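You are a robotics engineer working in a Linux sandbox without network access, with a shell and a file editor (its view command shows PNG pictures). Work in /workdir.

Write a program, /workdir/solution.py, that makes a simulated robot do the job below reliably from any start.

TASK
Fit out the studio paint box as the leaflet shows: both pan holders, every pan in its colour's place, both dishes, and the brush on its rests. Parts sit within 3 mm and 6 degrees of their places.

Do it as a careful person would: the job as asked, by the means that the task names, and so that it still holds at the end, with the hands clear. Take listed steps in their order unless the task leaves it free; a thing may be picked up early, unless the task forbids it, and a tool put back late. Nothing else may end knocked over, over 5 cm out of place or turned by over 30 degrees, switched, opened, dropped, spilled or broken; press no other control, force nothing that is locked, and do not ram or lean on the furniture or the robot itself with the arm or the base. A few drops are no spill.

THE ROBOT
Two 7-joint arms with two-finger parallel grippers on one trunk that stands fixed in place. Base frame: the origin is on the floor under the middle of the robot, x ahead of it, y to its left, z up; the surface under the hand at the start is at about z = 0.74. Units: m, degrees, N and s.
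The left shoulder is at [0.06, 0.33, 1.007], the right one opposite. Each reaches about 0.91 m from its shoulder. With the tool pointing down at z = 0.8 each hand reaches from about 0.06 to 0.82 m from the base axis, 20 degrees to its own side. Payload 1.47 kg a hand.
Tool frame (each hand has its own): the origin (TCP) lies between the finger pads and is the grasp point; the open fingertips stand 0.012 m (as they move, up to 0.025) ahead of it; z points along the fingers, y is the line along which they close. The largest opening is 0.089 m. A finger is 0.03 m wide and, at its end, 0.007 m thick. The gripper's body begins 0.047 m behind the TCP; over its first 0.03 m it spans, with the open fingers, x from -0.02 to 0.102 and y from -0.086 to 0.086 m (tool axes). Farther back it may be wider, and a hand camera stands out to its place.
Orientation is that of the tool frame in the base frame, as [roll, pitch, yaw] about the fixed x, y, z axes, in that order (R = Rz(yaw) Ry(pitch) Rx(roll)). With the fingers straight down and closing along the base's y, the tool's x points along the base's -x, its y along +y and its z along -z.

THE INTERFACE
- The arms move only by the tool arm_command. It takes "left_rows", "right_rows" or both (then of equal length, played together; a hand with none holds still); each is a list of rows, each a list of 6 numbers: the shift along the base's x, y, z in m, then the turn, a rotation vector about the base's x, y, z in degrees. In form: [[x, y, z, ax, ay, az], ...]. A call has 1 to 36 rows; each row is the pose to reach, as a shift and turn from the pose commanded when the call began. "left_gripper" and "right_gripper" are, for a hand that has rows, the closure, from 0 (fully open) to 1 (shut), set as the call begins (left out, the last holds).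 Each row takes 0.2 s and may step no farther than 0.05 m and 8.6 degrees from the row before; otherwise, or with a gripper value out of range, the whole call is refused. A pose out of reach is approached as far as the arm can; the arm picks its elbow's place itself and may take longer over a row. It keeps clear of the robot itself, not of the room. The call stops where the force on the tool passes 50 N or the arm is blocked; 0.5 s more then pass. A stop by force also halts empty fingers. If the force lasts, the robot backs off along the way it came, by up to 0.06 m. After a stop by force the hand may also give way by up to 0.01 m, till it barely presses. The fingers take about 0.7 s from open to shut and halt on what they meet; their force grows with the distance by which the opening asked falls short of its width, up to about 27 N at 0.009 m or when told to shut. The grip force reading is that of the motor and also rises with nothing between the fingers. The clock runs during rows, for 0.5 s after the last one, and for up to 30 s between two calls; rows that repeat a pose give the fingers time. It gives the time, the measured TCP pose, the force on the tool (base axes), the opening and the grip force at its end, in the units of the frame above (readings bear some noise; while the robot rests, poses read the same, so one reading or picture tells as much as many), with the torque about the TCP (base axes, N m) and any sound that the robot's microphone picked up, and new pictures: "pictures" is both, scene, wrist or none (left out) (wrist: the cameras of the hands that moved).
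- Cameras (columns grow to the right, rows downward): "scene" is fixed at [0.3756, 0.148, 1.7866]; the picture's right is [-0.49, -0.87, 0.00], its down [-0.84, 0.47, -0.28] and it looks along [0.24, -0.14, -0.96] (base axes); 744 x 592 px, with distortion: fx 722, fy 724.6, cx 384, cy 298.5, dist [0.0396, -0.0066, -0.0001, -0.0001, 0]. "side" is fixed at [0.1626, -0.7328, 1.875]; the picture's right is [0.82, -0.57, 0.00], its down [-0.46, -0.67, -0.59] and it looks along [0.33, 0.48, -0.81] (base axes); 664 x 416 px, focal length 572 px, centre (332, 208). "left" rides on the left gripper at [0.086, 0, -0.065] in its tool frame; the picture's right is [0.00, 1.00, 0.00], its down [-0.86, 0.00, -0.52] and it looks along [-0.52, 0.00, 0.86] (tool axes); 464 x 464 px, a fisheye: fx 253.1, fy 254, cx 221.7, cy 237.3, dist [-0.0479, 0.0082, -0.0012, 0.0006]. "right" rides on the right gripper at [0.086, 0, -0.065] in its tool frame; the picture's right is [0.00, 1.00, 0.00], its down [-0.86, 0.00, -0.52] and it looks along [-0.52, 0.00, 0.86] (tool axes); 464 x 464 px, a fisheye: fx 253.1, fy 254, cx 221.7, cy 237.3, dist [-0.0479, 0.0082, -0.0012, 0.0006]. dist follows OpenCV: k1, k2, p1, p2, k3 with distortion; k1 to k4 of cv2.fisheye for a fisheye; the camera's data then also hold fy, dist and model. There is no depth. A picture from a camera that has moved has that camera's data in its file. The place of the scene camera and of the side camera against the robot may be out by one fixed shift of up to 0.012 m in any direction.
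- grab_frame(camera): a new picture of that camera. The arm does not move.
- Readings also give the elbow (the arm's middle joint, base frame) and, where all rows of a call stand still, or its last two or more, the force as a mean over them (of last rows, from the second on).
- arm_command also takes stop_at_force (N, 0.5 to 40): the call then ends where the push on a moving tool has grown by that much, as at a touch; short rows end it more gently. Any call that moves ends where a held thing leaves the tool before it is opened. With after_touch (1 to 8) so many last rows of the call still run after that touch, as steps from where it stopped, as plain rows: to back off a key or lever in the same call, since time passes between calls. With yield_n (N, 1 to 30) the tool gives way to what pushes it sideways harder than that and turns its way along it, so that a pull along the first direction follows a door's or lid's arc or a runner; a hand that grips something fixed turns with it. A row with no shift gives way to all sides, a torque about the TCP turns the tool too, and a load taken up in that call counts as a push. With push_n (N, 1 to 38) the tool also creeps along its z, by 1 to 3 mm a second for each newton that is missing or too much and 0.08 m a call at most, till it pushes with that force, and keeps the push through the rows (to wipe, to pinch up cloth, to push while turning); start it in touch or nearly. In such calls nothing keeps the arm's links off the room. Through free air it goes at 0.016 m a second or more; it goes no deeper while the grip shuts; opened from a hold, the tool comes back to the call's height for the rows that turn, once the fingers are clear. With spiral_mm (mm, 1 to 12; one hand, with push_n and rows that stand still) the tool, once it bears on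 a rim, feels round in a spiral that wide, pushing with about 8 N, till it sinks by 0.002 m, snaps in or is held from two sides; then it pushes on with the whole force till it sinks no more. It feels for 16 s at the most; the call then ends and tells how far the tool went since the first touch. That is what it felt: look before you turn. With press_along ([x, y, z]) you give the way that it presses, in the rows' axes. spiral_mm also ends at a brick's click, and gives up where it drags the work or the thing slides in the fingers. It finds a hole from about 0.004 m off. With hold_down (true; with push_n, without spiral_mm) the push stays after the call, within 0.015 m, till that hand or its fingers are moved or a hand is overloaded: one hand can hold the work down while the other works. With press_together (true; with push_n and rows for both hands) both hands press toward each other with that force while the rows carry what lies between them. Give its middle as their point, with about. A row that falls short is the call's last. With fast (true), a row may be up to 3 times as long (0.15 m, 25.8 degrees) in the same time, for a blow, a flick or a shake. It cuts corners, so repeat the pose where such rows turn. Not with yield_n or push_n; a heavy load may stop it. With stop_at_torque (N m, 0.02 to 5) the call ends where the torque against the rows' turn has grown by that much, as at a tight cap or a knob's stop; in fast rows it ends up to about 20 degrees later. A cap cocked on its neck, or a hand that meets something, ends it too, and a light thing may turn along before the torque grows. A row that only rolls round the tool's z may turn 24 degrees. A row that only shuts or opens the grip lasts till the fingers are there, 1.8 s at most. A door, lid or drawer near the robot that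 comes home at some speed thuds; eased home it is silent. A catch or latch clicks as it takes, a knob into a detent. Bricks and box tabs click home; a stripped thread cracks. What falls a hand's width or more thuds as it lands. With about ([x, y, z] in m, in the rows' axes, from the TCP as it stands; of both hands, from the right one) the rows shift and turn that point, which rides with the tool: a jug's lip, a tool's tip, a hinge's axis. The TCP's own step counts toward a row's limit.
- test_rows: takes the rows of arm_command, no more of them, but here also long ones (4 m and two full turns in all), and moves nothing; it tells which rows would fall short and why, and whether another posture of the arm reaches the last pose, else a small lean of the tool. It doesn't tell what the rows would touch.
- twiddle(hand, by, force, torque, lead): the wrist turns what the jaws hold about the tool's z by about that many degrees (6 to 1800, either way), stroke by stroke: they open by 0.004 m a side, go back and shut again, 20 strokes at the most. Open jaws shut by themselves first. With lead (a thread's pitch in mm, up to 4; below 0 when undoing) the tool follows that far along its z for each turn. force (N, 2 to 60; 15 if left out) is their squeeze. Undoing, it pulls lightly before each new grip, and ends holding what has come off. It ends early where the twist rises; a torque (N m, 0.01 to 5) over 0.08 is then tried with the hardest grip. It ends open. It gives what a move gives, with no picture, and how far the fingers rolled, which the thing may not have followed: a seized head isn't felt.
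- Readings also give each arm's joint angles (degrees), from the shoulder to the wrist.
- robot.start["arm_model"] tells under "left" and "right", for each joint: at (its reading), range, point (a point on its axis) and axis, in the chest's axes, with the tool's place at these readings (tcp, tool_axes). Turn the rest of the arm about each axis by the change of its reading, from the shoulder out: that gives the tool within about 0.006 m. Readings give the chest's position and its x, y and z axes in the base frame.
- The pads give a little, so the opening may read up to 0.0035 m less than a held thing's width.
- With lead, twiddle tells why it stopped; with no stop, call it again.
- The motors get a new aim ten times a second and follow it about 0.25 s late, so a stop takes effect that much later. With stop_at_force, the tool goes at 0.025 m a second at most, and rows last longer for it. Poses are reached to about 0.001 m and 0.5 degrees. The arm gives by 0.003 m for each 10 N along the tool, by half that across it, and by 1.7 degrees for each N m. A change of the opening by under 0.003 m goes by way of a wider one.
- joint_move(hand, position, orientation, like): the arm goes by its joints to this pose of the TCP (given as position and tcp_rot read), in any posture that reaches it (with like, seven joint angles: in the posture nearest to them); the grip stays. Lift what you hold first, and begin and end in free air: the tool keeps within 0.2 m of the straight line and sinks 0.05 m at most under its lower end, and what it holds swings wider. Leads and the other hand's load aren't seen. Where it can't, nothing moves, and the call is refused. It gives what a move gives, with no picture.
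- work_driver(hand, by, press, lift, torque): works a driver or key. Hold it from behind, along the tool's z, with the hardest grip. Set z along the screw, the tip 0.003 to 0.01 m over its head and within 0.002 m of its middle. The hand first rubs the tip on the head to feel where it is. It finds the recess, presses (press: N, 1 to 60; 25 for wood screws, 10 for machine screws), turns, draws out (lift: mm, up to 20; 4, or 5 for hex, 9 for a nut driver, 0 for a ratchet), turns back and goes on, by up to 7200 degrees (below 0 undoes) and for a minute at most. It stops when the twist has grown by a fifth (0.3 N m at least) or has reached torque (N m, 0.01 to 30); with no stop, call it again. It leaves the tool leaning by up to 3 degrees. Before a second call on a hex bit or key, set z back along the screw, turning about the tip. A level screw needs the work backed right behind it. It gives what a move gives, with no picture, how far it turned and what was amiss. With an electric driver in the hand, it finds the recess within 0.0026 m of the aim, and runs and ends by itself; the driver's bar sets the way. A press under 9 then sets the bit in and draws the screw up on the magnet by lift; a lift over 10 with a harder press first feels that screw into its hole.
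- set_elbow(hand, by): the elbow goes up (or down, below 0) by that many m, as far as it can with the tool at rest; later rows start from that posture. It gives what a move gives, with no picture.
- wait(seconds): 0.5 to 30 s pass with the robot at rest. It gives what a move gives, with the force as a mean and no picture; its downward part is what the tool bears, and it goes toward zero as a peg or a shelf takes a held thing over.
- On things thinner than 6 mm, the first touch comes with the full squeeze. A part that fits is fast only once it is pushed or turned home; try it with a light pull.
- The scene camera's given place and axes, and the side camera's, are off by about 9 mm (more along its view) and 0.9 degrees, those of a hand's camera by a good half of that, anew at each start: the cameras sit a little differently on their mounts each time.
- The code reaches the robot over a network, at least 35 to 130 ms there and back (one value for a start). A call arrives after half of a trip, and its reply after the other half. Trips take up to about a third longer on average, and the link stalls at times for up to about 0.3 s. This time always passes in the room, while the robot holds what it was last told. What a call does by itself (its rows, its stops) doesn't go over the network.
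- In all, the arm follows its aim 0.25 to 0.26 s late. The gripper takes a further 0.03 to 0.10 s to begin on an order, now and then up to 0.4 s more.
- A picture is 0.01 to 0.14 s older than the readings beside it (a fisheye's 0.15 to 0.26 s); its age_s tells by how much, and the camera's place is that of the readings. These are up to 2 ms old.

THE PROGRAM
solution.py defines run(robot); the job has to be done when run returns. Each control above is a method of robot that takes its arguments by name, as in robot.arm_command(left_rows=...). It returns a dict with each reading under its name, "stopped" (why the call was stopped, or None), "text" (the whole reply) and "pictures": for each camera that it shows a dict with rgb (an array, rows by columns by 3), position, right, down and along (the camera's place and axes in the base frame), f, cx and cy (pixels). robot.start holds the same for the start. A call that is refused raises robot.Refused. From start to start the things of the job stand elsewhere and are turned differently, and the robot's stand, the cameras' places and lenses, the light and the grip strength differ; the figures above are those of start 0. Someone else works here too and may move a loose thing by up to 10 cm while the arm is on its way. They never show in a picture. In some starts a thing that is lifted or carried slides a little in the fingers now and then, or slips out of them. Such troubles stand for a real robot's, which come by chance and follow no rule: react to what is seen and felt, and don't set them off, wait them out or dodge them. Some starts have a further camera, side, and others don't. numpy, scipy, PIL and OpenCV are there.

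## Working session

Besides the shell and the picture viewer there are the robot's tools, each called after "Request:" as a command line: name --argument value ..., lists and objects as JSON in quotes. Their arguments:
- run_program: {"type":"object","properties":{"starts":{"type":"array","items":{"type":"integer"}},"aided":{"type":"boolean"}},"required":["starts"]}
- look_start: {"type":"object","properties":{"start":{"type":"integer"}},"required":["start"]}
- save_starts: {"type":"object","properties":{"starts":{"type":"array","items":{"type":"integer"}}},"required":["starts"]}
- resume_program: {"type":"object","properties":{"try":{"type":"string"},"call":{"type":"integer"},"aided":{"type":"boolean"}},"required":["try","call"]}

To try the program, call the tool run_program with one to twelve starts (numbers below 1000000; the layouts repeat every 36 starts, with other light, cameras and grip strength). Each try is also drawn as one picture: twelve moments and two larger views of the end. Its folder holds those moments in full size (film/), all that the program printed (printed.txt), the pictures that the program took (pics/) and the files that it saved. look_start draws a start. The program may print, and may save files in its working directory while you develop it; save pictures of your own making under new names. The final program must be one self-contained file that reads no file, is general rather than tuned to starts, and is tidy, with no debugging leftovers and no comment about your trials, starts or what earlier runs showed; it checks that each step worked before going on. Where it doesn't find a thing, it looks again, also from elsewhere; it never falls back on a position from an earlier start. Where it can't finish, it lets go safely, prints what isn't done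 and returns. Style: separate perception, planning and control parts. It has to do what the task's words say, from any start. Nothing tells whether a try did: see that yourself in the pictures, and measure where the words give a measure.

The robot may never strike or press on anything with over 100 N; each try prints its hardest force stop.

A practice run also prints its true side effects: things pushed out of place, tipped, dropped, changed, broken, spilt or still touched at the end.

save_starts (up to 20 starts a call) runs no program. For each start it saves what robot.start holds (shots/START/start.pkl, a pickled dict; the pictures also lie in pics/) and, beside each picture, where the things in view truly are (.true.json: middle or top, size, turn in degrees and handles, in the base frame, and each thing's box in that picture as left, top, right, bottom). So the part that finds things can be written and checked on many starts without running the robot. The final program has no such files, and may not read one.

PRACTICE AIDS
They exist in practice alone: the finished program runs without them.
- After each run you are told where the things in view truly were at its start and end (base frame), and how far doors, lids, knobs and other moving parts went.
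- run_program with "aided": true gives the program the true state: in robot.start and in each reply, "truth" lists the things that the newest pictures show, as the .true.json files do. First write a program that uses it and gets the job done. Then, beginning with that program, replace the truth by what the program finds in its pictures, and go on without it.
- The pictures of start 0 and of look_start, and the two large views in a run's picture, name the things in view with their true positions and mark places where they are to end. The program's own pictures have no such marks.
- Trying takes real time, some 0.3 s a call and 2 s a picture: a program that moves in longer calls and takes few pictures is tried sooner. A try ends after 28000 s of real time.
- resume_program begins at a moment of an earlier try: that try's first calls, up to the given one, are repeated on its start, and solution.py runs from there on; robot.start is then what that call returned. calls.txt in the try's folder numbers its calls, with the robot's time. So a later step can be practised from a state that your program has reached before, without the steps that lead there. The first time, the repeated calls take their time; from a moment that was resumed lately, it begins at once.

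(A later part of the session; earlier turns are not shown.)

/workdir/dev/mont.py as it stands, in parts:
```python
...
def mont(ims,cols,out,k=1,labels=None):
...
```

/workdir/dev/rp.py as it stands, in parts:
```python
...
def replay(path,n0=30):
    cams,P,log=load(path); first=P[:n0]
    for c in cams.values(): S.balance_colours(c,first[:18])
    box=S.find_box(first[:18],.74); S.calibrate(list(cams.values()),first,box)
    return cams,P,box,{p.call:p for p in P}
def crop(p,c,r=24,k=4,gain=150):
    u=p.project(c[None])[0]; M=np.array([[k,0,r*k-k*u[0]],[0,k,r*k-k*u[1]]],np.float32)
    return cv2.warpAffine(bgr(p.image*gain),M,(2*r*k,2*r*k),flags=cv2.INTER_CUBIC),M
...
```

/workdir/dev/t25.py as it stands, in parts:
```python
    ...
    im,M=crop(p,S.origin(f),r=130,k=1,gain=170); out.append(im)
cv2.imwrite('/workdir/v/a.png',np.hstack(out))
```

```bash
cd /workdir && cat src/50_job.py dev/hook.py dev/rp.py dev/data.py
```

```text
# ----------------------------------------------------------------------------------------------
# The job: getting about, looking and handling
# ----------------------------------------------------------------------------------------------

class Worker:
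    """Both arms, of which one is out at a time, and the scene as far as they have seen it."""

    ROUGH_TABLE = 0.74
    OVERVIEW = [(x, y, slant) for x, slant, ys in ((0.41, 16, (0.5, 0.3, 0.1)), (0.6, 6, (0.1, 0.3, 0.5)),
                                                   (0.79, -6, (0.5, 0.3, 0.1))) for y in ys]
    WIDER_VIEW = [(x, y, slant) for x, slant, ys in ((0.33, 16, (0.6, 0.2, 0)), (0.51, 11, (0, 0.2, 0.4, 0.6)),
                                                     (0.7, 0, (0.6, 0.4, 0.2, 0)), (0.86, -10, (0.2, 0.4))) for y in ys]
    ALL_ROUND = ((0, 31), (70, 11), (105, -4), (0, -9), (-70, 11), (-105, -4))
    SCRUBS = np.array([1.0, 1.6, 2.3]) * MM

    def __init__(self, robot):
        self.arms = {side: Arm(robot, side) for side in SIDES}
        self.scene, self.busy, self.load = None, None, None

    def planner(self, without=None):
        reaches = {side: arm.reach for side, arm in self.arms.items()}
        if not self.scene:
            return Planner(reaches, ground(self.ROUGH_TABLE))
        return Planner(reaches, self.scene.floors(), self.scene.obstacles(without))

    # Getting about

    def _rest(self, arm):
        return tool_pose([0.33, 0.48 * arm.reach.outward, self.ROUGH_TABLE + 0.24], 180 + 20 * arm.reach.outward)

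    def _travel(self, arm, goal, opening=None, look=False, lift=0.0):
        """Take a hand to a pose by a free route, first straight up by `lift`."""
        load = padded_hand(min(arm.opening, opening or 1), max(arm.opening, opening or 0))
        if self.load:
            load = Solids.join([load, self.load.solids])
        path = self.planner().route(arm.side, above(arm.tool, lift), goal, load)
        if path is None:
            raise Trouble(f"the {arm.side} arm has no free route")
        return arm.follow(path, opening, look)

    def _reach_out(self, arm, goal, opening):
        """Take an empty hand to a pose and give its picture from there; the other arm makes way."""
        if self.busy is not arm or arm.contorted:
            self.park()
        self.busy = arm
        return self._travel(arm, goal, opening, look=True)

    def park(self):
        """Bring the arm that is out to its rest, in its usual posture."""
        arm, self.busy = self.busy, None
        if arm:
            try:
                self._travel(arm, self._rest(arm))
            except Trouble:
                arm.follow([above(arm.tool, 2 * HOVER)])
                arm.swing(self._rest(arm))
            if arm.contorted:
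                with suppress(Trouble):
                    arm.swing(self._rest(arm))

    def withdraw(self):
        """Set down whatever is between the fingers, and take the hand away."""
        arm, load, self.load = self.busy, self.load, None
        if load and arm.opening > 5 * MM:
            arm.lower(above(arm.tool, -0.15))
        if load:
            arm.set_opening(min(arm.opening + 8 * MM, OPENINGS[-1]))
        if arm and arm.tool[2, 3] < self.ROUGH_TABLE + 0.1:
            arm.follow([above(arm.tool)], step=15 * MM)
        self.park()

    # Looking

    def _in_turn(self):
        return sorted(self.arms.values(), key=lambda arm: arm is not self.busy)

    def _views(self, arm, wishes):
        """Pictures from the viewpoints nearest to these (target, azimuth, slant, distance)."""
        planner = self.planner()
        views = [planner.viewpoint(arm.side, arm.camera.mount, *wish) for wish in wishes]
        return [self._reach_out(arm, tool, OPENINGS[-2]) for tool, cost in views if np.isfinite(cost)]

    def _overview(self, spots, turn=0):
        pictures = []
        for arm in self._in_turn():
            sign = arm.reach.outward
            targets = [(np.array([x, y * sign, self.ROUGH_TABLE]), slant) for x, y, slant in spots]
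            pictures += self._views(arm, [(target, arm.reach.bearing(target) + turn * sign, slant, 0.24)
                                          for target, slant in targets])
        return pictures

    def _round_the_box(self, box):
        pictures = []
        for arm in self._in_turn():
            bearing = arm.reach.bearing(box.position)
            pictures += self._views(arm, [(box.position, bearing + turn, tilt, 0.19) for turn, tilt in self.ALL_ROUND])
        return pictures

    def _close_ups(self, part):
        """Pictures of a part from three sides, by the better arm for it; a pan on edge is seen front and back."""
        planner, point = self.planner(), part.position

        def wishes(arm):
            bearing, slant, turns = arm.reach.bearing(point), 26, np.array([-110, 0, 110])
            if part.shape in PANS and abs(lean_of(part.frame) - 90) < 35:
                front = wrap(np.degrees(np.arctan2(part.frame[1, 2], part.frame[0, 2])) - bearing, 180)
                slant, turns = 40, front - np.copysign([0, 90, 180], front)
            return [(point, bearing + turn, slant, 0.16) for turn in turns]

        def effort(arm):
            costs = [min(planner.viewpoint(arm.side, arm.camera.mount, *wish)[1], 10) for wish in wishes(arm)]
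            return sum(costs) + 1.5 * (arm is not self.busy) + max(-point[1] * arm.reach.outward, 0) / 0.1

        arm = min(self.arms.values(), key=effort)
        return self._views(arm, wishes(arm))

    def get_to_know(self):
        """Find the box, fit the cameras' mounts on it, read the leaflet and find all the rest."""
        for arm in self.arms.values():
            arm.swing(self._rest(arm))
        cameras, pictures = [arm.camera for arm in self.arms.values()], []
        for spots in (self.OVERVIEW, self.WIDER_VIEW):
            pictures += self._overview(spots)
            for camera in cameras:
                balance_colours(camera, pictures)
            if box := find_box(pictures, self.ROUGH_TABLE):
                pictures += self._round_the_box(box)
                calibrate(cameras, pictures, box)
                leaflet = find_leaflet(pictures, box.position[2] - BOX.size[2])
                if leaflet and box.quality > 0.5:
                    self.scene = Scene(box, leaflet, read_leaflet(pictures, leaflet))
                    self.scene.update(pictures)
                    note("scene", self.scene)
                    return
        raise Trouble("the box or the leaflet is nowhere to be seen")

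    def survey(self, thorough=False):
        pictures = self._overview(self.OVERVIEW) + (self._overview(self.WIDER_VIEW, 60) if thorough else [])
        self.scene.update(pictures, thorough)
        note("scene", self.scene)

    def look_over(self):
        """Check from all sides that every part in the box sits as it should."""
        self.scene.check_kit(self._round_the_box(self.scene.box), closely=True)

    def inspect(self, part, place=None):
        """Look at a part closely: does it sit in its place, or else how does it lie?"""
        pictures = self._close_ups(part)
        if not (place and self.scene.lies_at(part, place) and self.scene.confirm(part, place, pictures, closely=True)):
            self.scene.match_again(part, pictures)

    # Handling

    def _pick(self, arm, move):
        part = move.part
        picture = self._reach_out(arm, above(part.frame @ move.pick), move.grips.opening)
        if not self.scene.track(part, picture):
            raise Trouble(f"the {part.shape.name} is not where it was seen")
        tool = part.frame @ move.pick
        if arm.lower(tool) and arm.height_over(tool) > 1.5 * MM:
            raise Trouble(f"the hand met something on its way down to the {part.shape.name}")
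        arm.set_opening(0.0)
        self.scene.parts.remove(part)
        self.load = Thing(part.shape, squared(inverse(arm.tool) @ part.frame, move.hold))
        note("held", self.load.frame @ move.hold, arm.opening / MM)
        self._check_hold(arm, move)

    def _check_hold(self, arm, move):
        if not move.holds(arm.opening):
            raise Trouble(f"the fingers do not hold the {move.part.shape.name} as they should")

    def _holding_at(self, frame):
        """The tool pose that has the held part at this pose."""
        return frame @ inverse(self.load.frame)

    def _insert(self, arm, move):
        """Bring the held part into its place, feeling for the hollow if it lands on the rim; true once it is home."""
        place, scene = move.place, self.scene
        picture = self._travel(arm, above(self._holding_at(scene.target(place) @ move.goal)), look=True,
                               lift=HOVER)
        self._check_hold(arm, move)
        if not scene.track(scene.base_of(place), picture, self.load.solids.at(arm.tool)):
            raise Trouble("the box is not where it was seen")
        home = self._holding_at(scene.target(place) @ move.goal)
        arm.feel_down(home, 9 * MM, 2 * MM)
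        heights = [arm.height_over(home)]
        note("insert", inverse(home) @ arm.tool)
        for width in self.SCRUBS:
            if 1.9 * MM < heights[-1] < 12 * MM and not has_sunk_home(place.shape, heights):
                arm.scrub(home, width)
                heights.append(arm.height_over(home))
                note("scrub", inverse(home) @ arm.tool)
        return has_sunk_home(place.shape, heights)

    def _set_down(self, arm, frame):
        tool = self._holding_at(frame)
        self._travel(arm, above(tool), lift=HOVER)
        arm.feel_down(tool, 5 * MM, 7 * MM)

    def _let_go(self, arm, move):
        """Open the fingers and draw the hand straight up; gives a picture from there."""
        move.part.frame, move.part.inspected = arm.tool @ self.load.frame, False
        arm.set_opening(move.grips.release)
        self.load = None
        self.scene.parts.append(move.part)
        return arm.follow([above(arm.tool)], look=True, step=15 * MM)

    def carry(self, move):
        """Make a transfer and check its outcome; a part that will not go home is set down on the table."""
        arm, part, place = self.arms[move.side], move.part, move.place
        note("carry", move)
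        self._pick(arm, move)
        source = arm.tool @ self.load.frame
        try:
            home = bool(place) and (self._insert(arm, move) or self._insert(arm, move))
        except Trouble:
            if move.holds(arm.opening):
                self._set_down(arm, source)
                self._let_go(arm, move)
            raise
        if not home:
            spot = self.planner().resting_spot(move, yaw_of(self.scene.box.frame)) if place else move.goal
            self._set_down(arm, source if spot is None else spot)
        picture = self._let_go(arm, move)
        if home and part.shape not in HOLDERS:
            self.scene.track(self.scene.base_of(place), picture)
            if self.scene.confirm(part, place, [picture]):
                return
        self.inspect(part, place)


def has_sunk_home(shape, heights):
    """Judge by the hand's heights over home, at the first touch and after each scrub.

    A small part that has slid in the fingers stands higher, but still drops into its hollow or stays there.
    """
    if heights[-1] <= 1.9 * MM:
        return True
    return shape not in HOLDERS and len(heights) > 1 and (heights[-1] < 2.9 * MM or heights[0] - heights[-1] > 3 * MM)


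# ----------------------------------------------------------------------------------------------
# The job: deciding what to do next
# ----------------------------------------------------------------------------------------------

class Stuck(Trouble):
    """With what is known of the scene, no move leads on."""


class Job:
    """Works through the leaflet's steps; after any setback the whole table is surveyed anew."""

    MOST_SETBACKS = 16
    MOST_TRIES = 10
    MOST_CHECKS = 3

    def __init__(self, robot):
        self.worker = Worker(robot)
        self.tries, self.checks = Counter(), 0
        self.uncovered = self.unchecked = False

    @property
    def scene(self):
        return self.worker.scene

    def _survey(self, thorough=False):
        self.worker.survey(thorough)
        self.uncovered = False

    def _carry(self, move):
        self.unchecked = True
        self.uncovered |= move.part.shape in HOLDERS
        self.worker.carry(move)

    def _plan(self, part, place):
        """The next move for a part: into its place, or first onto the open table if that is much safer."""
        planner, target = self.worker.planner(part), self.scene.target(place)
        direct = planner.to_place(part, place, target)
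        if direct and (direct.cost < 1.2 or self.tries[place] >= 2):
            return direct
        detour = planner.aside(part, yaw_of(target))
        return direct if direct and (not detour or direct.cost < detour.cost + 1.0) else detour

    def _clear_away(self, parts):
        """Inspect or move one of these parts; false if none can be moved."""
        for part in parts:
            if self.scene.doubtful(part):
                self.worker.inspect(part)
                return True
            if move := self.worker.planner(part).aside(part, yaw_of(self.scene.box.frame)):
                self._carry(move)
                return True
        return False

    def _advance(self, places):
        """Make one look or move toward filling these places."""
        scene, chosen = self.scene, self.scene.choice()
        wanted = [(place, chosen[place]) for place in places if place in chosen]
        for place, part in wanted:
            if scene.doubtful(part) or scene.lies_at(part, place) and not part.inspected:
                return self.worker.inspect(part, place)
            blockers = scene.blockers(place, part)
            move = not blockers and self._plan(part, place)
            self.tries[place] += bool(blockers or move)
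            if move:
                return self._carry(move)
            if self._clear_away(blockers):
                return None
        for part in scene.loose():
            if part not in chosen.values() and not part.inspected and len(wanted) < len(places):
                return self.worker.inspect(part)
        for place, part in wanted:
            self.tries[place] += 1
            if self._clear_away(scene.neighbours(part)):
                return None
        self.tries.update(dict.fromkeys(places, 3))
        raise Stuck("no way was found to fill " + names_of(places))

    def _next_places(self):
        """The empty places of the earliest step, without those that were given up."""
        places = [place for place in self.scene.empty_places() if self.tries[place] < self.MOST_TRIES
                  and (not place.within or self.scene.seated(place.within))]
        return [place for place in places if place.step == places[0].step]

    def _fill(self):
        """Fill the places, with a survey once the holders hide nothing any more and a check at the end."""
        while (places := self._next_places()) or self.unchecked and self.checks < self.MOST_CHECKS:
            if not places:
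                self.worker.look_over()
                self.checks, self.unchecked = self.checks + 1, False
            elif self.uncovered and places[0].shape not in HOLDERS:
                self._survey()
            else:
                self._advance(places)

    def work(self):
        setback = None
        for _ in range(self.MOST_SETBACKS):
            try:
                self.worker.withdraw()
                if self.scene:
                    self._survey(thorough=isinstance(setback, Stuck))
                else:
                    self.worker.get_to_know()
                self._fill()
                break
            except Trouble as trouble:
                print(f"Setback: {trouble}.")
                setback = trouble
        with suppress(Trouble):
            self.worker.withdraw()
        return self.scene.empty_places() if self.scene else PLACES


def names_of(places):
    return ", ".join(place.name for place in places)


def run(robot):
    empty = Job(robot).work()
    print(f"Not done: {names_of(empty)}." if empty else "The paint box is fitted out.")


# ---- dev hook (not part of the final program) ----
import pickle as _pickle, time as _time, traceback as _tb, os as _os

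_LOG = []
_REC = None
_MOST_CALLS = 620


def _fmt(v):
    if isinstance(v, Thing):
        p = v.position / MM
        return "<%s %.1f,%.1f,%.1f y%.0f l%.0f q%.2f%s>" % (v.shape.name, *p, yaw_of(v.frame), lean_of(v.frame), v.quality, " S" if v.seat else "")
    if isinstance(v, Transfer):
        t = v.part.frame @ v.pick
        return "%s %s -> %s w%.0f/%.0f lean%.0f cost%.2f tip%s" % (v.side, _fmt(v.part), v.place.name if v.place else "aside" + _fmt(v.goal), v.grips.width / MM, v.grips.opening / MM, 180 - lean_of(t), v.cost, np.round(origin(inverse(v.hold)) / MM - [0, 0, tip_reach(v.grips.width) / MM], 1))
    if isinstance(v, Scene):
        ch = {id(p): k.name for k, p in v.choice().items()}
        return "\n   ".join([""] + ["%s %s" % (ch.get(id(p), "-"), _fmt(p)) for p in v.loose() + v.stands + v.mats + [v.box, v.leaflet]] + ["missing " + str([p.name for p in v.empty_places() if p.name not in ch.values()]) + " clutter %d" % len(v.clutter)])
    if isinstance(v, np.ndarray) and v.shape == (4, 4):
        return "[%.1f %.1f %.1f|%.1f %.1f %.1f]" % (*(origin(v) / MM), *turn_of(v))
    if isinstance(v, (float, np.floating)):
        return "%.2f" % v
    return str(v)


def note(*a):
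    if a[0] in ("track", "box"):
        d = nudge(pose(), origin(a[2]) - a[1].position, turn_of(a[2] @ inverse(a[1].frame)))
        a = (a[0], a[1].shape.name, d, a[3])
    line = "%d %s" % (len(_REC.log) - 1 if _REC else 0, " ".join(_fmt(v) for v in a))
    _LOG.append(line)
    if _REC and _REC.live:
        with open("log.txt", "a") as f:
            f.write(line + "\n")


_print = print


def print(*a):
    note("PRINT", *a)
    if not _REC or len([l for l in _LOG if "PRINT" in l]) < 7 or not str(a[0]).startswith("Setback"):
        _print(*[str(v)[:300] for v in a])


class _Recorder:
    def __init__(self, robot, live=True):
        self._robot, self.Refused, self.start, self.log, self.live = robot, robot.Refused, robot.start, [], live
        self._add("start", {}, robot.start)

    def _add(self, name, kw, reply):
        self.log.append(name)
        if not self.live:
            return
        reply = dict(reply)
        if reply.get("pictures"):
            reply["pictures"] = {k: dict(v, rgb=cv2.imencode(".png", v["rgb"])[1]) for k, v in reply["pictures"].items()}
        with open("rec.pkl", "ab") as f:
            _pickle.dump((name, kw, reply), f)

    def __getattr__(self, name):
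        def call(**kw):
            if len(self.log) > _MOST_CALLS:
                raise RuntimeError("call budget used up")
            try:
                reply = getattr(self._robot, name)(**kw)
            except self.Refused as e:
                self._add(name, kw, {"refused": str(e)})
                raise
            self._add(name, kw, reply)
            return reply
        return call


_plain_run = run


def run(robot):
    global _REC
    cv2.setNumThreads(1)
    Job.MOST_SETBACKS = 8
    _REC = _Recorder(robot)
    t0, c0 = _time.time(), _time.process_time()
    try:
        _plain_run(_REC)
    except Exception:
        _print(_tb.format_exc()[-900:])
        note(_tb.format_exc())
    _print("calls %d real %.0fs cpu %.0fs" % (len(_REC.log), _time.time() - t0, _time.process_time() - c0))
from data import *
import time
def replay(path,n0=30):
    cams,P,log=load(path); first=P[:n0]
    for c in cams.values(): S.balance_colours(c,first[:18])
    box=S.find_box(first[:18],.74); S.calibrate(list(cams.values()),first,box)
    return cams,P,box,{p.call:p for p in P}
def crop(p,c,r=24,k=4,gain=150):
    u=p.project(c[None])[0]; M=np.array([[k,0,r*k-k*u[0]],[0,k,r*k-k*u[1]]],np.float32)
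    return cv2.warpAffine(bgr(p.image*gain),M,(2*r*k,2*r*k),flags=cv2.INTER_CUBIC),M
def overlay(im,M,p,edges,frame,col=(0,0,255)):
    px,clear=S.draw_edges(edges,frame[None],p)
    for a,b in px[0][clear[0]]:
        cv2.line(im,tuple(np.round((M@np.r_[a,1])*16).astype(int)),tuple(np.round((M@np.r_[b,1])*16).astype(int)),col,1,cv2.LINE_AA,4)
F=S._fmt
def delta(a,b): return F(S.nudge(S.pose(),S.origin(a)-S.origin(b),S.turn_of(a@S.inverse(b))))
import pickle, glob, json, sys, numpy as np, cv2, importlib.util, os
sys.path.insert(0,'/workdir/dev')
from mont import mont
PATH='/tmp/sol_dev%d.py'%os.getpid()
def module():
    src=''.join(open(f).read() for f in sorted(glob.glob('/workdir/src/*.py'))+['/workdir/dev/hook.py'])
    open(PATH,'w').write(src)
    spec=importlib.util.spec_from_file_location('sol_dev',PATH); m=importlib.util.module_from_spec(spec); sys.modules['sol_dev']=m; spec.loader.exec_module(m); import linecache; linecache.getlines(PATH); return m
S=module()
def unpack(rep):
    rep=dict(rep)
    if rep.get('pictures'): rep['pictures']={k:dict(v,rgb=cv2.imdecode(v['rgb'],1)) for k,v in rep['pictures'].items()}
    return rep
def tool(rep,h):
    T=S.pose(rep[h+'_position']); T[:3,:3]=S.Rotation.from_euler('xyz',rep[h+'_tcp_rot'],degrees=True).as_matrix(); return T
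def records(path):
    f=open(path+'/rec.pkl','rb'); out=[]
    while True:
        try: out.append(pickle.load(f))
        except (EOFError,pickle.UnpicklingError): break
    return out[0] if isinstance(out[0],list) else out
def load(path):
    log=records(path); st=unpack(log[0][2])
    cams={h:S.Camera(st['pictures'][h],tool(st,h)) for h in S.SIDES}; P=[]
    for n,(name,kw,rep) in enumerate(log[1:]):
        for h,p in (unpack(rep).get('pictures') or {}).items():
            if h in cams and h+'_position' in rep:
                P.append(S.Picture(cams[h],p['rgb'],tool(rep,h),rep[h+'_gripper_width'])); P[-1].call=n+1; P[-1].side=h
    return cams,P,log
def surveydir(i): return sorted(glob.glob(f'/workdir/data/start{i}'))[-1]
def truth(i):
    T={}
    for f in glob.glob(f'/workdir/shots/{i}/pics/*.true.json'):
        for t in json.load(open(f))['things']: T[t['name']]=t
    return T
def bgr(a,gain=1): return np.clip(a*gain,0,255).astype(np.uint8)[:,:,::-1].copy()
```

```bash
cd /workdir && cat dev/lg.sh; grep -n "grey\|half pan 7" runs/015_start0/log.txt | head -5; awk '$1>=195 && $1<=240' runs/015_start0/log.txt | cut -c1-200 | head -70; sed -n '/^[0-9]* scene/,/missing/p' runs/015_start0/log.txt | cut -c1-160 | head -70
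```

```text
#!/bin/sh
# lg.sh RUN from to : log lines between call numbers, without scenes/pecks
awk -v a=$2 -v b=$3 '/^[0-9]/ && $1>=a && $1<=b' /workdir/runs/$1/log.txt | grep -v "^[0-9]* \(${4:-insert\|paint\|tint\|scene}\)" | cut -c1-170
8:   half pan 1 <half pan 737.3,-410.7,753.0 y91 l0 q0.89>
9:   half pan 3 <half pan 739.4,33.4,744.0 y16 l0 q0.86>
17:   half pan 2 <half pan 768.7,-91.2,744.0 y91 l0 q0.68>
19:   half pan 4 <half pan 727.7,-206.0,753.0 y162 l0 q0.63>
22:   half pan 7 <half pan 637.9,-319.3,753.0 y-73 l180 q0.44>
196 again <half pan 399.8,-0.2,746.1 y87 l15 q0.63> <half pan 399.6,-0.3,744.0 y86 l0 q0.52>
196 carry left <half pan 399.6,-0.3,744.0 y86 l0 q0.52> -> half pan 2 w19/33 lean0 cost0.13 tip[-3.  0.  0.]
198 track half pan [-0.3 0.7 0.0|0.0 0.0 0.3] 0.49
200 held [-0.5 -0.0 -0.5|-0.0 0.1 -0.0] 18.90
201 track half pan holder [0.0 1.0 0.0|0.0 0.0 0.0] 1.00
203 insert [-0.1 0.4 -0.3|0.1 0.1 0.1]
205 track half pan holder [-0.3 -0.0 0.0|0.0 0.0 0.1] 0.87
205 tint half pan 2 [0.25 0.11 0.15 0.2  0.45 0.45 0.3  0.27]
205 confirm half pan 2 True 1 [0.3 -0.2 0.0|0.0 0.0 -0.4] 0.47
205 carry left <half pan 738.7,33.6,744.0 y17 l0 q0.84> -> half pan 3 w19/33 lean12 cost0.72 tip[-9. -0.  0.]
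206 track half pan [-0.1 -0.5 0.0|0.0 0.0 0.2] 0.66
208 held [1.2 0.0 -0.8|0.0 0.2 -0.0] 19.30
209 track half pan holder [0.5 -0.2 0.0|0.0 0.0 0.0] 1.00
211 insert [0.3 -1.0 -1.9|-0.1 0.0 -0.1]
213 track half pan holder [0.5 -0.4 0.0|0.0 0.0 -0.0] 0.87
213 tint half pan 3 [0.26 0.18 0.11 0.27 0.43 0.41 0.27 0.21]
213 confirm half pan 3 True 1 [-0.2 0.4 0.0|0.0 0.0 0.7] 0.58
213 carry right <half pan 727.3,-206.3,753.0 y158 l0 q0.64> -> half pan 4 w19/33 lean0 cost0.11 tip[3. 0. 0.]
215 track half pan [-0.9 0.5 0.0|0.0 0.0 3.4] 0.57
217 held [0.0 -0.0 0.6|-0.0 0.1 0.0] 19.10
218 track half pan holder [-0.3 -0.5 0.0|0.0 0.0 -0.1] 0.77
220 insert [0.2 0.8 -0.0|0.1 -0.2 -0.1]
222 track half pan holder [0.2 0.1 0.0|0.0 0.0 0.1] 0.79
222 tint half pan 4 [0.22 0.17 0.22 0.09 0.37 0.39 0.26 0.25]
222 confirm half pan 4 True 1 [0.5 0.3 0.0|0.0 0.0 0.2] 0.40
225 again <half pan 557.7,-216.6,748.5 y-62 l90 q0.73> <half pan 557.2,-216.5,748.5 y-63 l90 q0.48>
225 carry right <half pan 557.2,-216.5,748.5 y-63 l90 q0.48> -> aside[370.0 0.0 749.2|23.9 22.8 85.2] w16/34 lean32 cost4.93 tip[-6.   0.   1.5]
226 track half pan [-0.5 0.7 0.0|-0.0 0.0 3.0] 0.21
226 PRINT Setback: the half pan is not where it was seen.
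34 scene 
   half pan holder <half pan holder 790.0,212.2,762.3 y90 l0 q0.73>
   full pan holder <full pan holder 728.1,212.3,762.2 y90 l0 q0.72>
   brush <brush 782.0,-311.9,760.1 y-90 l0 q0.85>
   dish 2 <dish 511.4,-383.2,749.8 y-8 l0 q0.56>
   dish 1 <dish 488.1,-278.9,749.6 y-3 l0 q0.55>
   half pan 1 <half pan 737.3,-410.7,753.0 y91 l0 q0.89>
   half pan 3 <half pan 739.4,33.4,744.0 y16 l0 q0.86>
   full pan 4 <full pan 677.8,176.2,753.0 y105 l0 q0.85>
   full pan 3 <full pan 698.4,-73.8,744.0 y164 l0 q0.83>
   full pan 1 <full pan 866.1,235.6,744.0 y121 l0 q0.80>
   full pan 5 <full pan 740.9,387.5,744.0 y132 l0 q0.77>
   half pan 5 <half pan 557.7,-216.7,748.5 y-63 l90 q0.76>
   half pan 8 <half pan 574.2,-440.7,748.5 y-13 l90 q0.76>
   full pan 7 <full pan 531.7,304.9,744.0 y122 l0 q0.73>
   half pan 2 <half pan 768.7,-91.2,744.0 y91 l0 q0.68>
   half pan 6 <half pan 696.4,-456.2,744.0 y35 l0 q0.67>
   half pan 4 <half pan 727.7,-206.0,753.0 y162 l0 q0.63>
   full pan 2 <full pan 498.5,241.3,744.0 y143 l0 q0.61>
   full pan 6 <full pan 497.7,382.6,744.0 y46 l0 q0.55>
   half pan 7 <half pan 637.9,-319.3,753.0 y-73 l180 q0.44>
   - <cradle 782.0,-311.9,749.1 y-90 l0 q1.00>
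   - <mat 690.3,212.9,743.5 y-0 l0 q0.82>
   - <mat 690.4,-311.7,743.5 y90 l0 q0.79>
   - <box 571.0,-45.8,757.0 y-93 l0 q0.95>
   - <leaflet 829.9,-50.0,739.0 y-90 l0 q0.97>
   missing [] clutter 191
96 scene 
   brush <brush 781.9,-312.1,760.3 y-90 l0 q0.84>
   dish 2 <dish 511.5,-383.3,749.5 y-8 l0 q0.59>
   dish 1 <dish 488.3,-278.8,749.6 y-7 l0 q0.57>
   half pan 1 <half pan 737.4,-411.0,753.0 y90 l0 q0.88>
   half pan 3 <half pan 738.7,33.6,744.0 y17 l0 q0.84>
   full pan 4 <full pan 678.0,175.9,753.0 y105 l0 q0.84>
   full pan 1 <full pan 866.3,235.7,744.0 y121 l0 q0.81>
   full pan 3 <full pan 698.0,-73.0,744.0 y163 l0 q0.77>
   full pan 5 <full pan 740.8,387.7,744.0 y131 l0 q0.76>
   half pan 8 <half pan 574.1,-441.0,748.5 y-13 l90 q0.76>
   half pan 5 <half pan 557.7,-216.6,748.5 y-62 l90 q0.73>
   full pan 7 <full pan 532.5,304.8,744.0 y120 l0 q0.69>
   half pan 6 <half pan 696.4,-456.6,744.0 y37 l0 q0.67>
   half pan 4 <half pan 727.3,-206.3,753.0 y158 l0 q0.64>
   half pan 2 <half pan 768.4,-90.8,744.0 y97 l0 q0.63>
   full pan 2 <full pan 498.5,241.3,744.0 y139 l0 q0.61>
   full pan 6 <full pan 497.9,382.7,744.0 y45 l0 q0.57>
   half pan 7 <half pan 637.6,-319.8,753.0 y-68 l180 q0.47>
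   - <cradle 781.9,-312.1,749.3 y-90 l0 q1.00>
   - <strip 760.9,272.3,753.7 y90 l0 q0.85>
   - <strip 761.1,152.2,753.7 y90 l0 q0.85>
   - <mat 690.1,211.9,743.5 y-0 l0 q0.97>
   - <mat 690.5,-311.7,743.5 y90 l0 q0.84>
   - <box 570.6,-45.1,757.0 y-92 l0 q0.95>
   - <leaflet 829.9,-50.0,739.0 y-90 l0 q0.97>
   missing [] clutter 191
250 scene 
   brush <brush 781.8,-312.2,760.4 y-90 l0 q0.85>
   dish 2 <dish 511.3,-383.6,749.8 y-1 l0 q0.59>
   dish 1 <dish 488.1,-279.0,749.5 y3 l0 q0.58>
   half pan 8 <half pan 574.0,-441.3,748.5 y-14 l90 q0.78>
   half pan 5 <half pan 557.8,-216.8,748.5 y-65 l90 q0.73>
   half pan 6 <half pan 696.4,-456.6,744.0 y36 l0 q0.68>
   half pan 7 <half pan 638.0,-319.8,753.0 y-68 l180 q0.48>
   - <cradle 781.8,-312.2,749.4 y-90 l0 q1.00>
   - <strip 761.1,272.6,753.6 y90 l0 q0.86>
   - <strip 761.0,152.4,753.5 y90 l0 q0.85>
   - <mat 690.0,212.5,743.5 y-0 l0 q0.94>
   - <mat 690.5,-311.9,743.5 y90 l0 q0.90>
   - <box 570.6,-45.2,757.0 y-93 l0 q0.95>
   - <leaflet 829.9,-50.0,739.0 y-90 l0 q0.97>
   missing [] clutter 195
```

View /workdir/runs/015_start0/film.png

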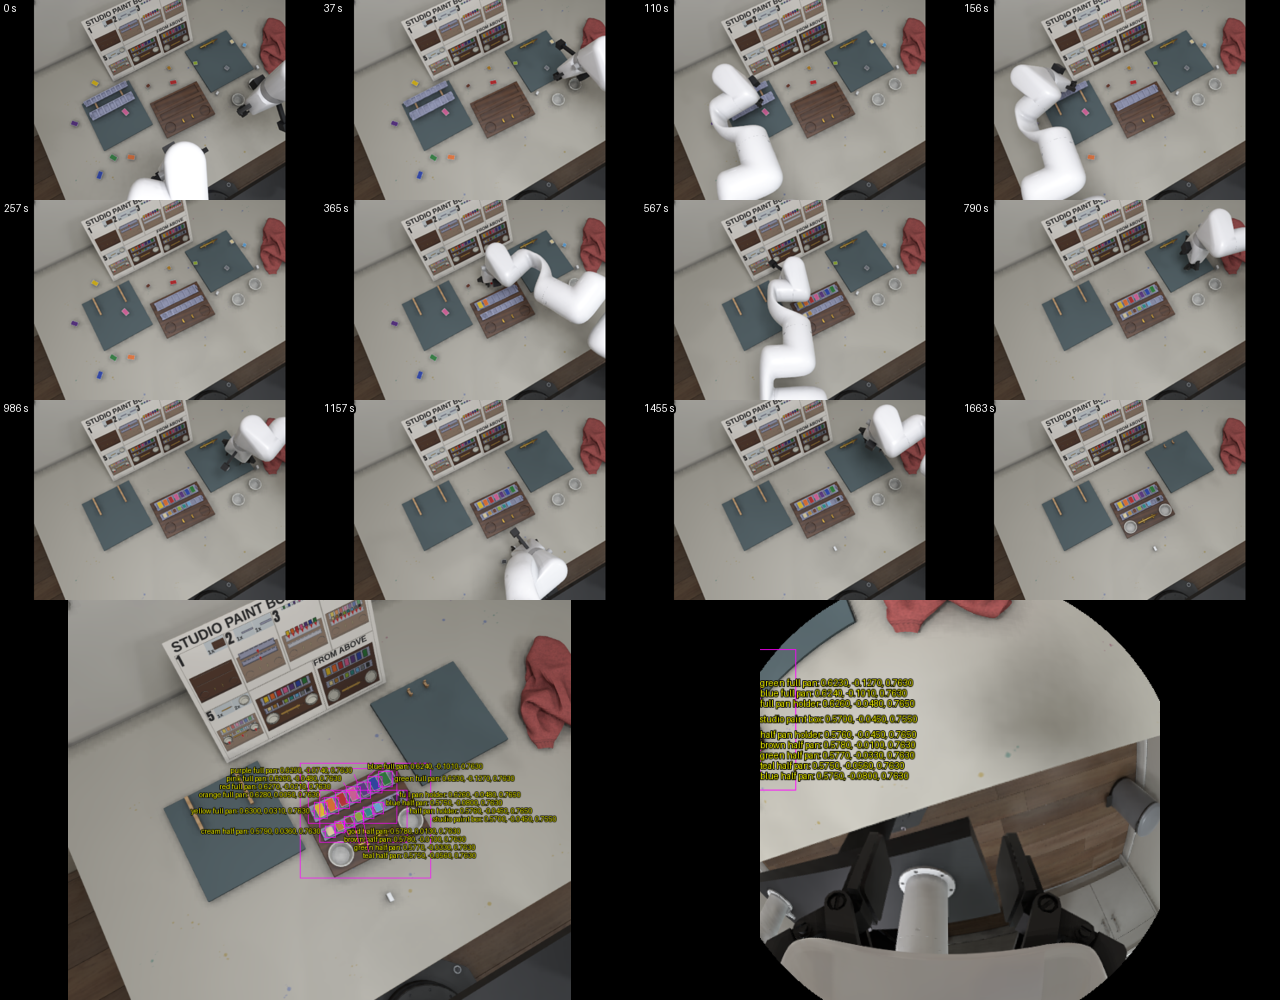

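```bash
cd /workdir && sh dev/lg.sh 015_start0 250 500 | grep -v "track half pan holder\|scrub\|held\|confirm\|box box" | head -60; cat dev/mont.py
```

```text
253 again <half pan 557.8,-216.8,748.5 y-65 l90 q0.73> <half pan 557.5,-216.7,748.5 y-65 l90 q0.54>
253 carry left <half pan 557.5,-216.7,748.5 y-65 l90 q0.54> -> aside[400.0 0.0 749.2|23.1 -24.2 -90.2] w16/30 lean36 cost4.03 tip[-3.   0.  -1.5]
255 track half pan [-0.6 -0.1 0.0|0.0 -0.0 2.0] 0.49
267 again <half pan 400.6,0.4,749.0 y-93 l30 q0.54> <half pan 404.0,0.3,744.0 y88 l0 q0.60>
267 carry right <half pan 404.0,0.3,744.0 y88 l0 q0.60> -> half pan 5 w19/33 lean0 cost0.11 tip[ 3. -0.  0.]
269 track half pan [-0.1 -0.9 0.0|0.0 0.0 -0.8] 0.44
276 carry right <half pan 696.4,-456.6,744.0 y36 l0 q0.68> -> half pan 6 w19/33 lean0 cost0.11 tip[ 3. -0.  0.]
277 track half pan [-0.9 -0.1 0.0|0.0 0.0 0.2] 0.51
287 again <half pan 638.0,-319.8,753.0 y-68 l180 q0.48> <half pan 637.4,-318.2,753.0 y-72 l180 q0.47>
287 carry right <half pan 637.4,-318.2,753.0 y-72 l180 q0.47> -> aside[400.0 0.0 749.6|-88.3 92.4 51.0] w19/33 lean24 cost2.74 tip[-3.   0.   1.5]
288 track half pan [0.5 0.0 0.0|0.0 -0.0 -5.7] 0.27
288 PRINT Setback: the half pan is not where it was seen.
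312 again <half pan 637.9,-319.2,753.0 y-71 l180 q0.44> <half pan 638.7,-317.1,753.0 y-119 l180 q0.44>
312 carry right <half pan 638.7,-317.1,753.0 y-119 l180 q0.44> -> aside[400.0 0.0 749.6|88.4 -92.4 51.0] w19/33 lean36 cost2.66 tip[-9. -0. -0.]
313 track half pan [0.8 2.0 0.0|-0.0 0.0 3.1] 0.13
313 PRINT Setback: the half pan is not where it was seen.
337 again <half pan 637.6,-319.7,753.0 y-72 l180 q0.47> <half pan 637.7,-319.1,753.0 y-71 l180 q0.49>
337 carry right <half pan 637.7,-319.1,753.0 y-71 l180 q0.49> -> aside[400.0 0.0 749.6|-88.4 92.4 51.0] w19/33 lean24 cost2.74 tip[-3.   0.   1.5]
338 track half pan [0.1 1.3 0.0|-0.0 -0.0 -0.1] 0.34
348 again <half pan 400.0,-0.9,749.3 y-93 l120 q0.49> <half pan 399.4,-6.4,747.0 y-93 l90 q0.37>
351 again <half pan 573.7,-440.9,748.5 y-14 l90 q0.76> <half pan 573.6,-441.0,748.5 y-14 l90 q0.60>
351 carry right <half pan 573.6,-441.0,748.5 y-14 l90 q0.60> -> aside[310.0 0.0 749.2|23.1 -24.2 -90.2] w16/30 lean24 cost2.93 tip[-3.  -0.   1.5]
352 track half pan [-0.3 -0.8 0.0|0.0 -0.0 0.4] 0.68
380 again <half pan 399.4,-6.6,747.0 y-95 l90 q0.75> <half pan 399.3,-11.9,744.0 y-83 l180 q0.34>
380 carry left <half pan 399.3,-11.9,744.0 y-83 l180 q0.34> -> aside[400.0 -30.0 750.9|92.4 88.4 51.0] w16/30 lean24 cost2.61 tip[-3.   0.   1.5]
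382 track half pan [-1.9 2.6 0.0|-0.0 0.0 -10.4] 0.26
382 PRINT Setback: the half pan is not where it was seen.
406 again <half pan 399.6,-6.4,747.0 y-92 l90 q0.73> <half pan 399.4,-6.5,747.0 y-94 l90 q0.34>
406 carry right <half pan 376.2,59.8,744.0 y160 l0 q0.86> -> half pan 8 w19/33 lean0 cost0.17 tip[-3.  0.  0.]
407 track half pan [-0.3 0.1 0.0|0.0 0.0 -0.1] 0.67
414 PRINT Setback: no way was found to fill half pan 7.
465 again <half pan 399.7,-6.4,747.0 y-94 l90 q0.74> <half pan 399.3,-6.4,747.0 y-94 l90 q0.28>
465 PRINT Setback: no way was found to fill half pan 7.
import sys,cv2,numpy as np
def mont(ims,cols,out,k=1,labels=None):
    ims=[cv2.resize(i,None,fx=k,fy=k,interpolation=cv2.INTER_CUBIC) if k!=1 else i.copy() for i in ims]
    H=max(i.shape[0] for i in ims);W=max(i.shape[1] for i in ims)
    rows=(len(ims)+cols-1)//cols
    c=np.zeros((rows*H,cols*W,3),np.uint8)
    for n,i in enumerate(ims):
        if i.ndim==2: i=cv2.cvtColor(i,cv2.COLOR_GRAY2BGR)
        y,x=n//cols*H,n%cols*W; c[y:y+i.shape[0],x:x+i.shape[1]]=i
        if labels: cv2.putText(c,str(labels[n]),(x+4,y+16),0,0.55,(0,255,255),1,cv2.LINE_AA)
    cv2.imwrite(out,c)
if __name__=='__main__':
    out,cols,k=sys.argv[1],int(sys.argv[2]),float(sys.argv[3]); fs=sys.argv[4:]
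    mont([cv2.imread(f) for f in fs],cols,out,k,[f.split('/')[-1][:-4] for f in fs])
```

```bash
cd /workdir && sh dev/lg.sh 015_start22 190 500 | grep -v "track half pan holder\|scrub\|held\|confirm.*True\|box box" | head -60; sh dev/lg.sh 015_start14 250 500 | grep -v "track half pan holder\|scrub\|held\|confirm.*True\|box box" | head -40
```

```text
197 again <half pan 310.3,29.8,747.7 y86 l30 q0.57> <half pan 310.5,30.0,744.3 y85 l0 q0.59>
197 carry left <half pan 310.5,30.0,744.3 y85 l0 q0.59> -> half pan 2 w19/33 lean0 cost0.11 tip[-3.  0.  0.]
199 track half pan [0.4 0.8 0.0|0.0 0.0 0.7] 0.50
201 PRINT Setback: the fingers do not hold the half pan as they should.
227 again <half pan 409.1,26.4,772.3 y138 l0 q0.48> <half pan 417.4,23.8,766.3 y-3 l180 q0.26>
227 carry left <half pan 344.9,123.4,744.3 y86 l0 q0.65> -> half pan 2 w19/33 lean0 cost0.37 tip[-3. -0.  0.]
230 track half pan [-0.3 -1.2 0.0|0.0 0.0 1.1] 0.50
237 carry right <half pan 414.8,-401.3,744.3 y30 l0 q0.73> -> half pan 3 w19/33 lean0 cost0.16 tip[-6. -0.  0.]
239 track half pan [-0.1 -0.6 0.0|0.0 0.0 -0.1] 0.52
246 carry right <half pan 572.2,-237.0,753.3 y110 l0 q0.68> -> half pan 4 w19/33 lean0 cost0.13 tip[-3.  0.  0.]
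247 track half pan [-0.6 1.2 0.0|0.0 0.0 -0.1] 0.58
254 carry right <half pan 638.0,-155.7,753.3 y82 l0 q0.65> -> half pan 5 w19/33 lean0 cost0.15 tip[-6. -0.  0.]
255 track half pan [-0.2 -0.6 0.0|0.0 0.0 5.1] 0.51
262 carry right <half pan 640.2,-213.5,753.3 y85 l0 q0.90> -> half pan 6 w19/33 lean18 cost0.99 tip[-6.   0.   1.5]
263 track half pan [-0.4 -0.4 0.0|0.0 0.0 1.2] 0.66
273 confirm half pan 7 False 3 [-0.7 -0.3 0.0|0.0 0.0 -1.2] 0.17
273 again <half pan 544.0,20.8,762.3 y2 l0 q0.50> <half pan 536.1,24.2,766.3 y147 l0 q0.25>
273 carry right <half pan 481.0,-106.2,744.3 y59 l0 q0.91> -> half pan 8 w19/33 lean0 cost0.11 tip[ 3. -0.  0.]
274 track half pan [0.1 -0.0 0.0|0.0 0.0 -0.6] 0.71
281 PRINT Setback: no way was found to fill half pan 7.
333 again <half pan 690.9,-141.2,749.3 y138 l37 q0.49> <half pan 691.1,-137.6,746.7 y-138 l165 q0.16>
333 PRINT Setback: no way was found to fill half pan 7.
385 again <half pan 691.3,-141.0,751.3 y140 l41 q0.53> <full pan 684.5,-133.8,754.3 y-79 l90 q0.06>
385 PRINT Setback: no way was found to fill half pan 7.
439 again <half pan 691.1,-140.8,750.1 y136 l40 q0.50> <half pan 690.9,-138.7,747.2 y-137 l167 q0.10>
439 PRINT Setback: no way was found to fill half pan 7.
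493 again <dish 392.2,-269.1,750.9 y-3 l0 q0.63> <dish 391.9,-269.2,750.3 y-14 l0 q0.68>
493 carry right <dish 391.9,-269.2,750.3 y-14 l0 q0.68> -> dish 1 w54/68 lean0 cost0.14 tip[ 0.  0. -1.]
494 track dish [0.0 0.2 0.0|0.0 0.0 -0.4] 0.62
497 track box [-0.2 -0.1 0.0|0.0 0.0 -0.0] 0.91
252 carry right <half pan 654.1,-313.6,753.4 y39 l0 q0.74> -> half pan 3 w19/33 lean0 cost0.14 tip[-6. -0.  0.]
253 track half pan [-0.3 -0.2 0.0|0.0 0.0 0.1] 0.57
260 carry right <half pan 526.4,-410.1,744.4 y16 l0 q0.64> -> half pan 4 w19/33 lean0 cost0.13 tip[-3. -0.  0.]
261 track half pan [-0.9 0.0 0.0|0.0 0.0 0.5] 0.57
269 carry right <half pan 735.3,-408.7,753.4 y28 l0 q0.62> -> half pan 5 w19/33 lean0 cost0.14 tip[-3. -0.  0.]
270 track half pan [-0.8 -0.4 0.0|0.0 0.0 1.3] 0.49
278 carry right <half pan 600.6,-166.0,744.4 y100 l0 q0.73> -> half pan 6 w19/33 lean0 cost0.12 tip[-3.  0.  0.]
279 track half pan [0.2 0.3 0.0|0.0 0.0 0.6] 0.49
286 carry right <half pan 498.1,-367.1,744.4 y39 l0 q0.57> -> half pan 7 w19/33 lean6 cost0.24 tip[-6. -0.  0.]
287 track half pan [-0.7 -0.0 0.0|0.0 0.0 1.6] 0.40
297 again <half pan 814.0,-318.4,747.4 y-2 l90 q0.85> <half pan 817.7,-318.6,744.4 y-175 l180 q0.50>
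297 carry right <half pan 817.7,-318.6,744.4 y-175 l180 q0.50> -> aside[400.0 0.0 754.3|-80.5 -97.4 -46.5] w19/33 lean24 cost3.46 tip[-9.  0.  0.]
298 track half pan [-2.4 -0.7 0.0|-0.0 0.0 -3.6] 0.21
298 PRINT Setback: the half pan is not where it was seen.
322 again <half pan 813.7,-318.8,747.4 y1 l90 q0.84> <half pan 818.1,-318.2,744.4 y180 l180 q0.46>
322 carry right <half pan 818.1,-318.2,744.4 y180 l180 q0.46> -> aside[400.0 0.0 751.8|-80.4 -97.5 -46.4] w19/33 lean24 cost3.30 tip[-6.   0.   1.5]
323 track half pan [-2.6 -0.4 0.0|0.0 -0.0 -0.5] 0.23
323 PRINT Setback: the half pan is not where it was seen.
347 again <half pan 813.9,-318.6,747.4 y1 l90 q0.84> <half pan 818.2,-318.2,744.4 y178 l180 q0.46>
347 carry right <half pan 818.2,-318.2,744.4 y178 l180 q0.46> -> aside[400.0 0.0 754.3|-80.4 -97.5 -46.4] w19/33 lean24 cost3.44 tip[-9.  0.  0.]
348 track half pan [0.1 1.2 0.0|0.0 0.0 -0.9] 0.00
348 PRINT Setback: the half pan is not where it was seen.
373 again <half pan 813.9,-318.7,747.4 y-179 l90 q0.81> <half pan 814.3,-318.3,747.4 y1 l90 q0.52>
373 carry right <half pan 814.3,-318.3,747.4 y1 l90 q0.52> -> aside[400.0 0.0 749.6|-9.9 104.6 7.6] w19/33 lean18 cost0.76 tip[-9. -0. -3.]
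374 track half pan [0.6 -0.2 0.0|-0.0 -0.0 -0.4] 0.51
384 again <half pan 400.4,-0.1,747.7 y-170 l105 q0.52> <half pan 403.5,0.4,747.4 y10 l90 q0.39>
384 PRINT Setback: no way was found to fill half pan 8.
436 again <half pan 403.9,0.3,747.4 y12 l90 q0.81> <half pan 403.2,0.2,747.4 y12 l90 q0.45>
436 carry left <half pan 403.2,0.2,747.4 y12 l90 q0.45> -> aside[430.0 0.0 748.9|-2.9 29.9 10.7] w19/33 lean24 cost3.08 tip[-3.   0.   1.5]
439 track half pan [-1.0 -1.6 0.0|-0.0 0.0 -0.2] 0.35
449 again <half pan 429.9,0.0,745.9 y11 l30 q0.45> <half pan 427.4,-0.3,744.4 y10 l0 q0.76>
449 carry right <half pan 427.4,-0.3,744.4 y10 l0 q0.76> -> half pan 8 w19/33 lean12 cost1.20 tip[-9. -0.  0.]
451 track half pan [0.0 0.1 0.0|0.0 0.0 0.5] 0.71
461 again <dish 497.1,-227.3,750.3 y-10 l0 q0.68> <dish 497.0,-227.0,750.3 y-14 l0 q0.70>
461 carry right <dish 497.0,-227.0,750.3 y-14 l0 q0.70> -> dish 1 w54/68 lean0 cost0.11 tip[-0. -0. -1.]
462 track dish [0.4 -0.2 0.0|0.0 0.0 -0.4] 0.62
465 track box [-0.1 -0.0 0.0|0.0 0.0 0.2] 0.73
469 track box [0.5 0.2 0.0|0.0 0.0 -0.0] 0.66
472 again <dish 733.9,-213.0,759.7 y-0 l0 q0.76> <dish 734.2,-212.8,759.8 y-6 l0 q0.72>
472 carry right <dish 734.2,-212.8,759.8 y-6 l0 q0.72> -> dish 2 w54/68 lean10 cost0.30 tip[ 0.  0. -1.]
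```

```bash
cd /workdir/dev && cat > t30.py <<'E'
from rp import *
import pickle
cases={0:[((637.6,-319.3,755),[285,286,287,288,310,311,312]),((399.5,-6.4,750),[346,347,348,378,379,380,382]),((557.6,-216.7,752),[223,224,225,226,251,252,253])],
14:[((814,-318.5,750),[295,296,297,298,371,372,373]),((403.7,0.3,750),[381,382,383,384,434,435,436])],
22:[((691,-141,752),[331,332,333,383,384,385,439]),((310.5,30,748),[195,196,197,199,200,201,202]),((544,20.8,766),[269,270,271,272,273,274,275])]}
ims=[];lab=[]
for s,cs in cases.items():
    cams,P,box,C=replay(f'/workdir/runs/015_start{s}')
    for c,calls in cs:
        for k in calls:
            if k in C:
                im,M=crop(C[k],np.array(c)*1e-3,r=30,k=3); ims.append(im)
            else: ims.append(np.zeros((180,180,3),np.uint8))
            lab.append(f'{s}:{k}')
mont(ims,7,'/workdir/v/a.png',labels=lab)
E
python3 t30.py
```

```text
(no output)
```

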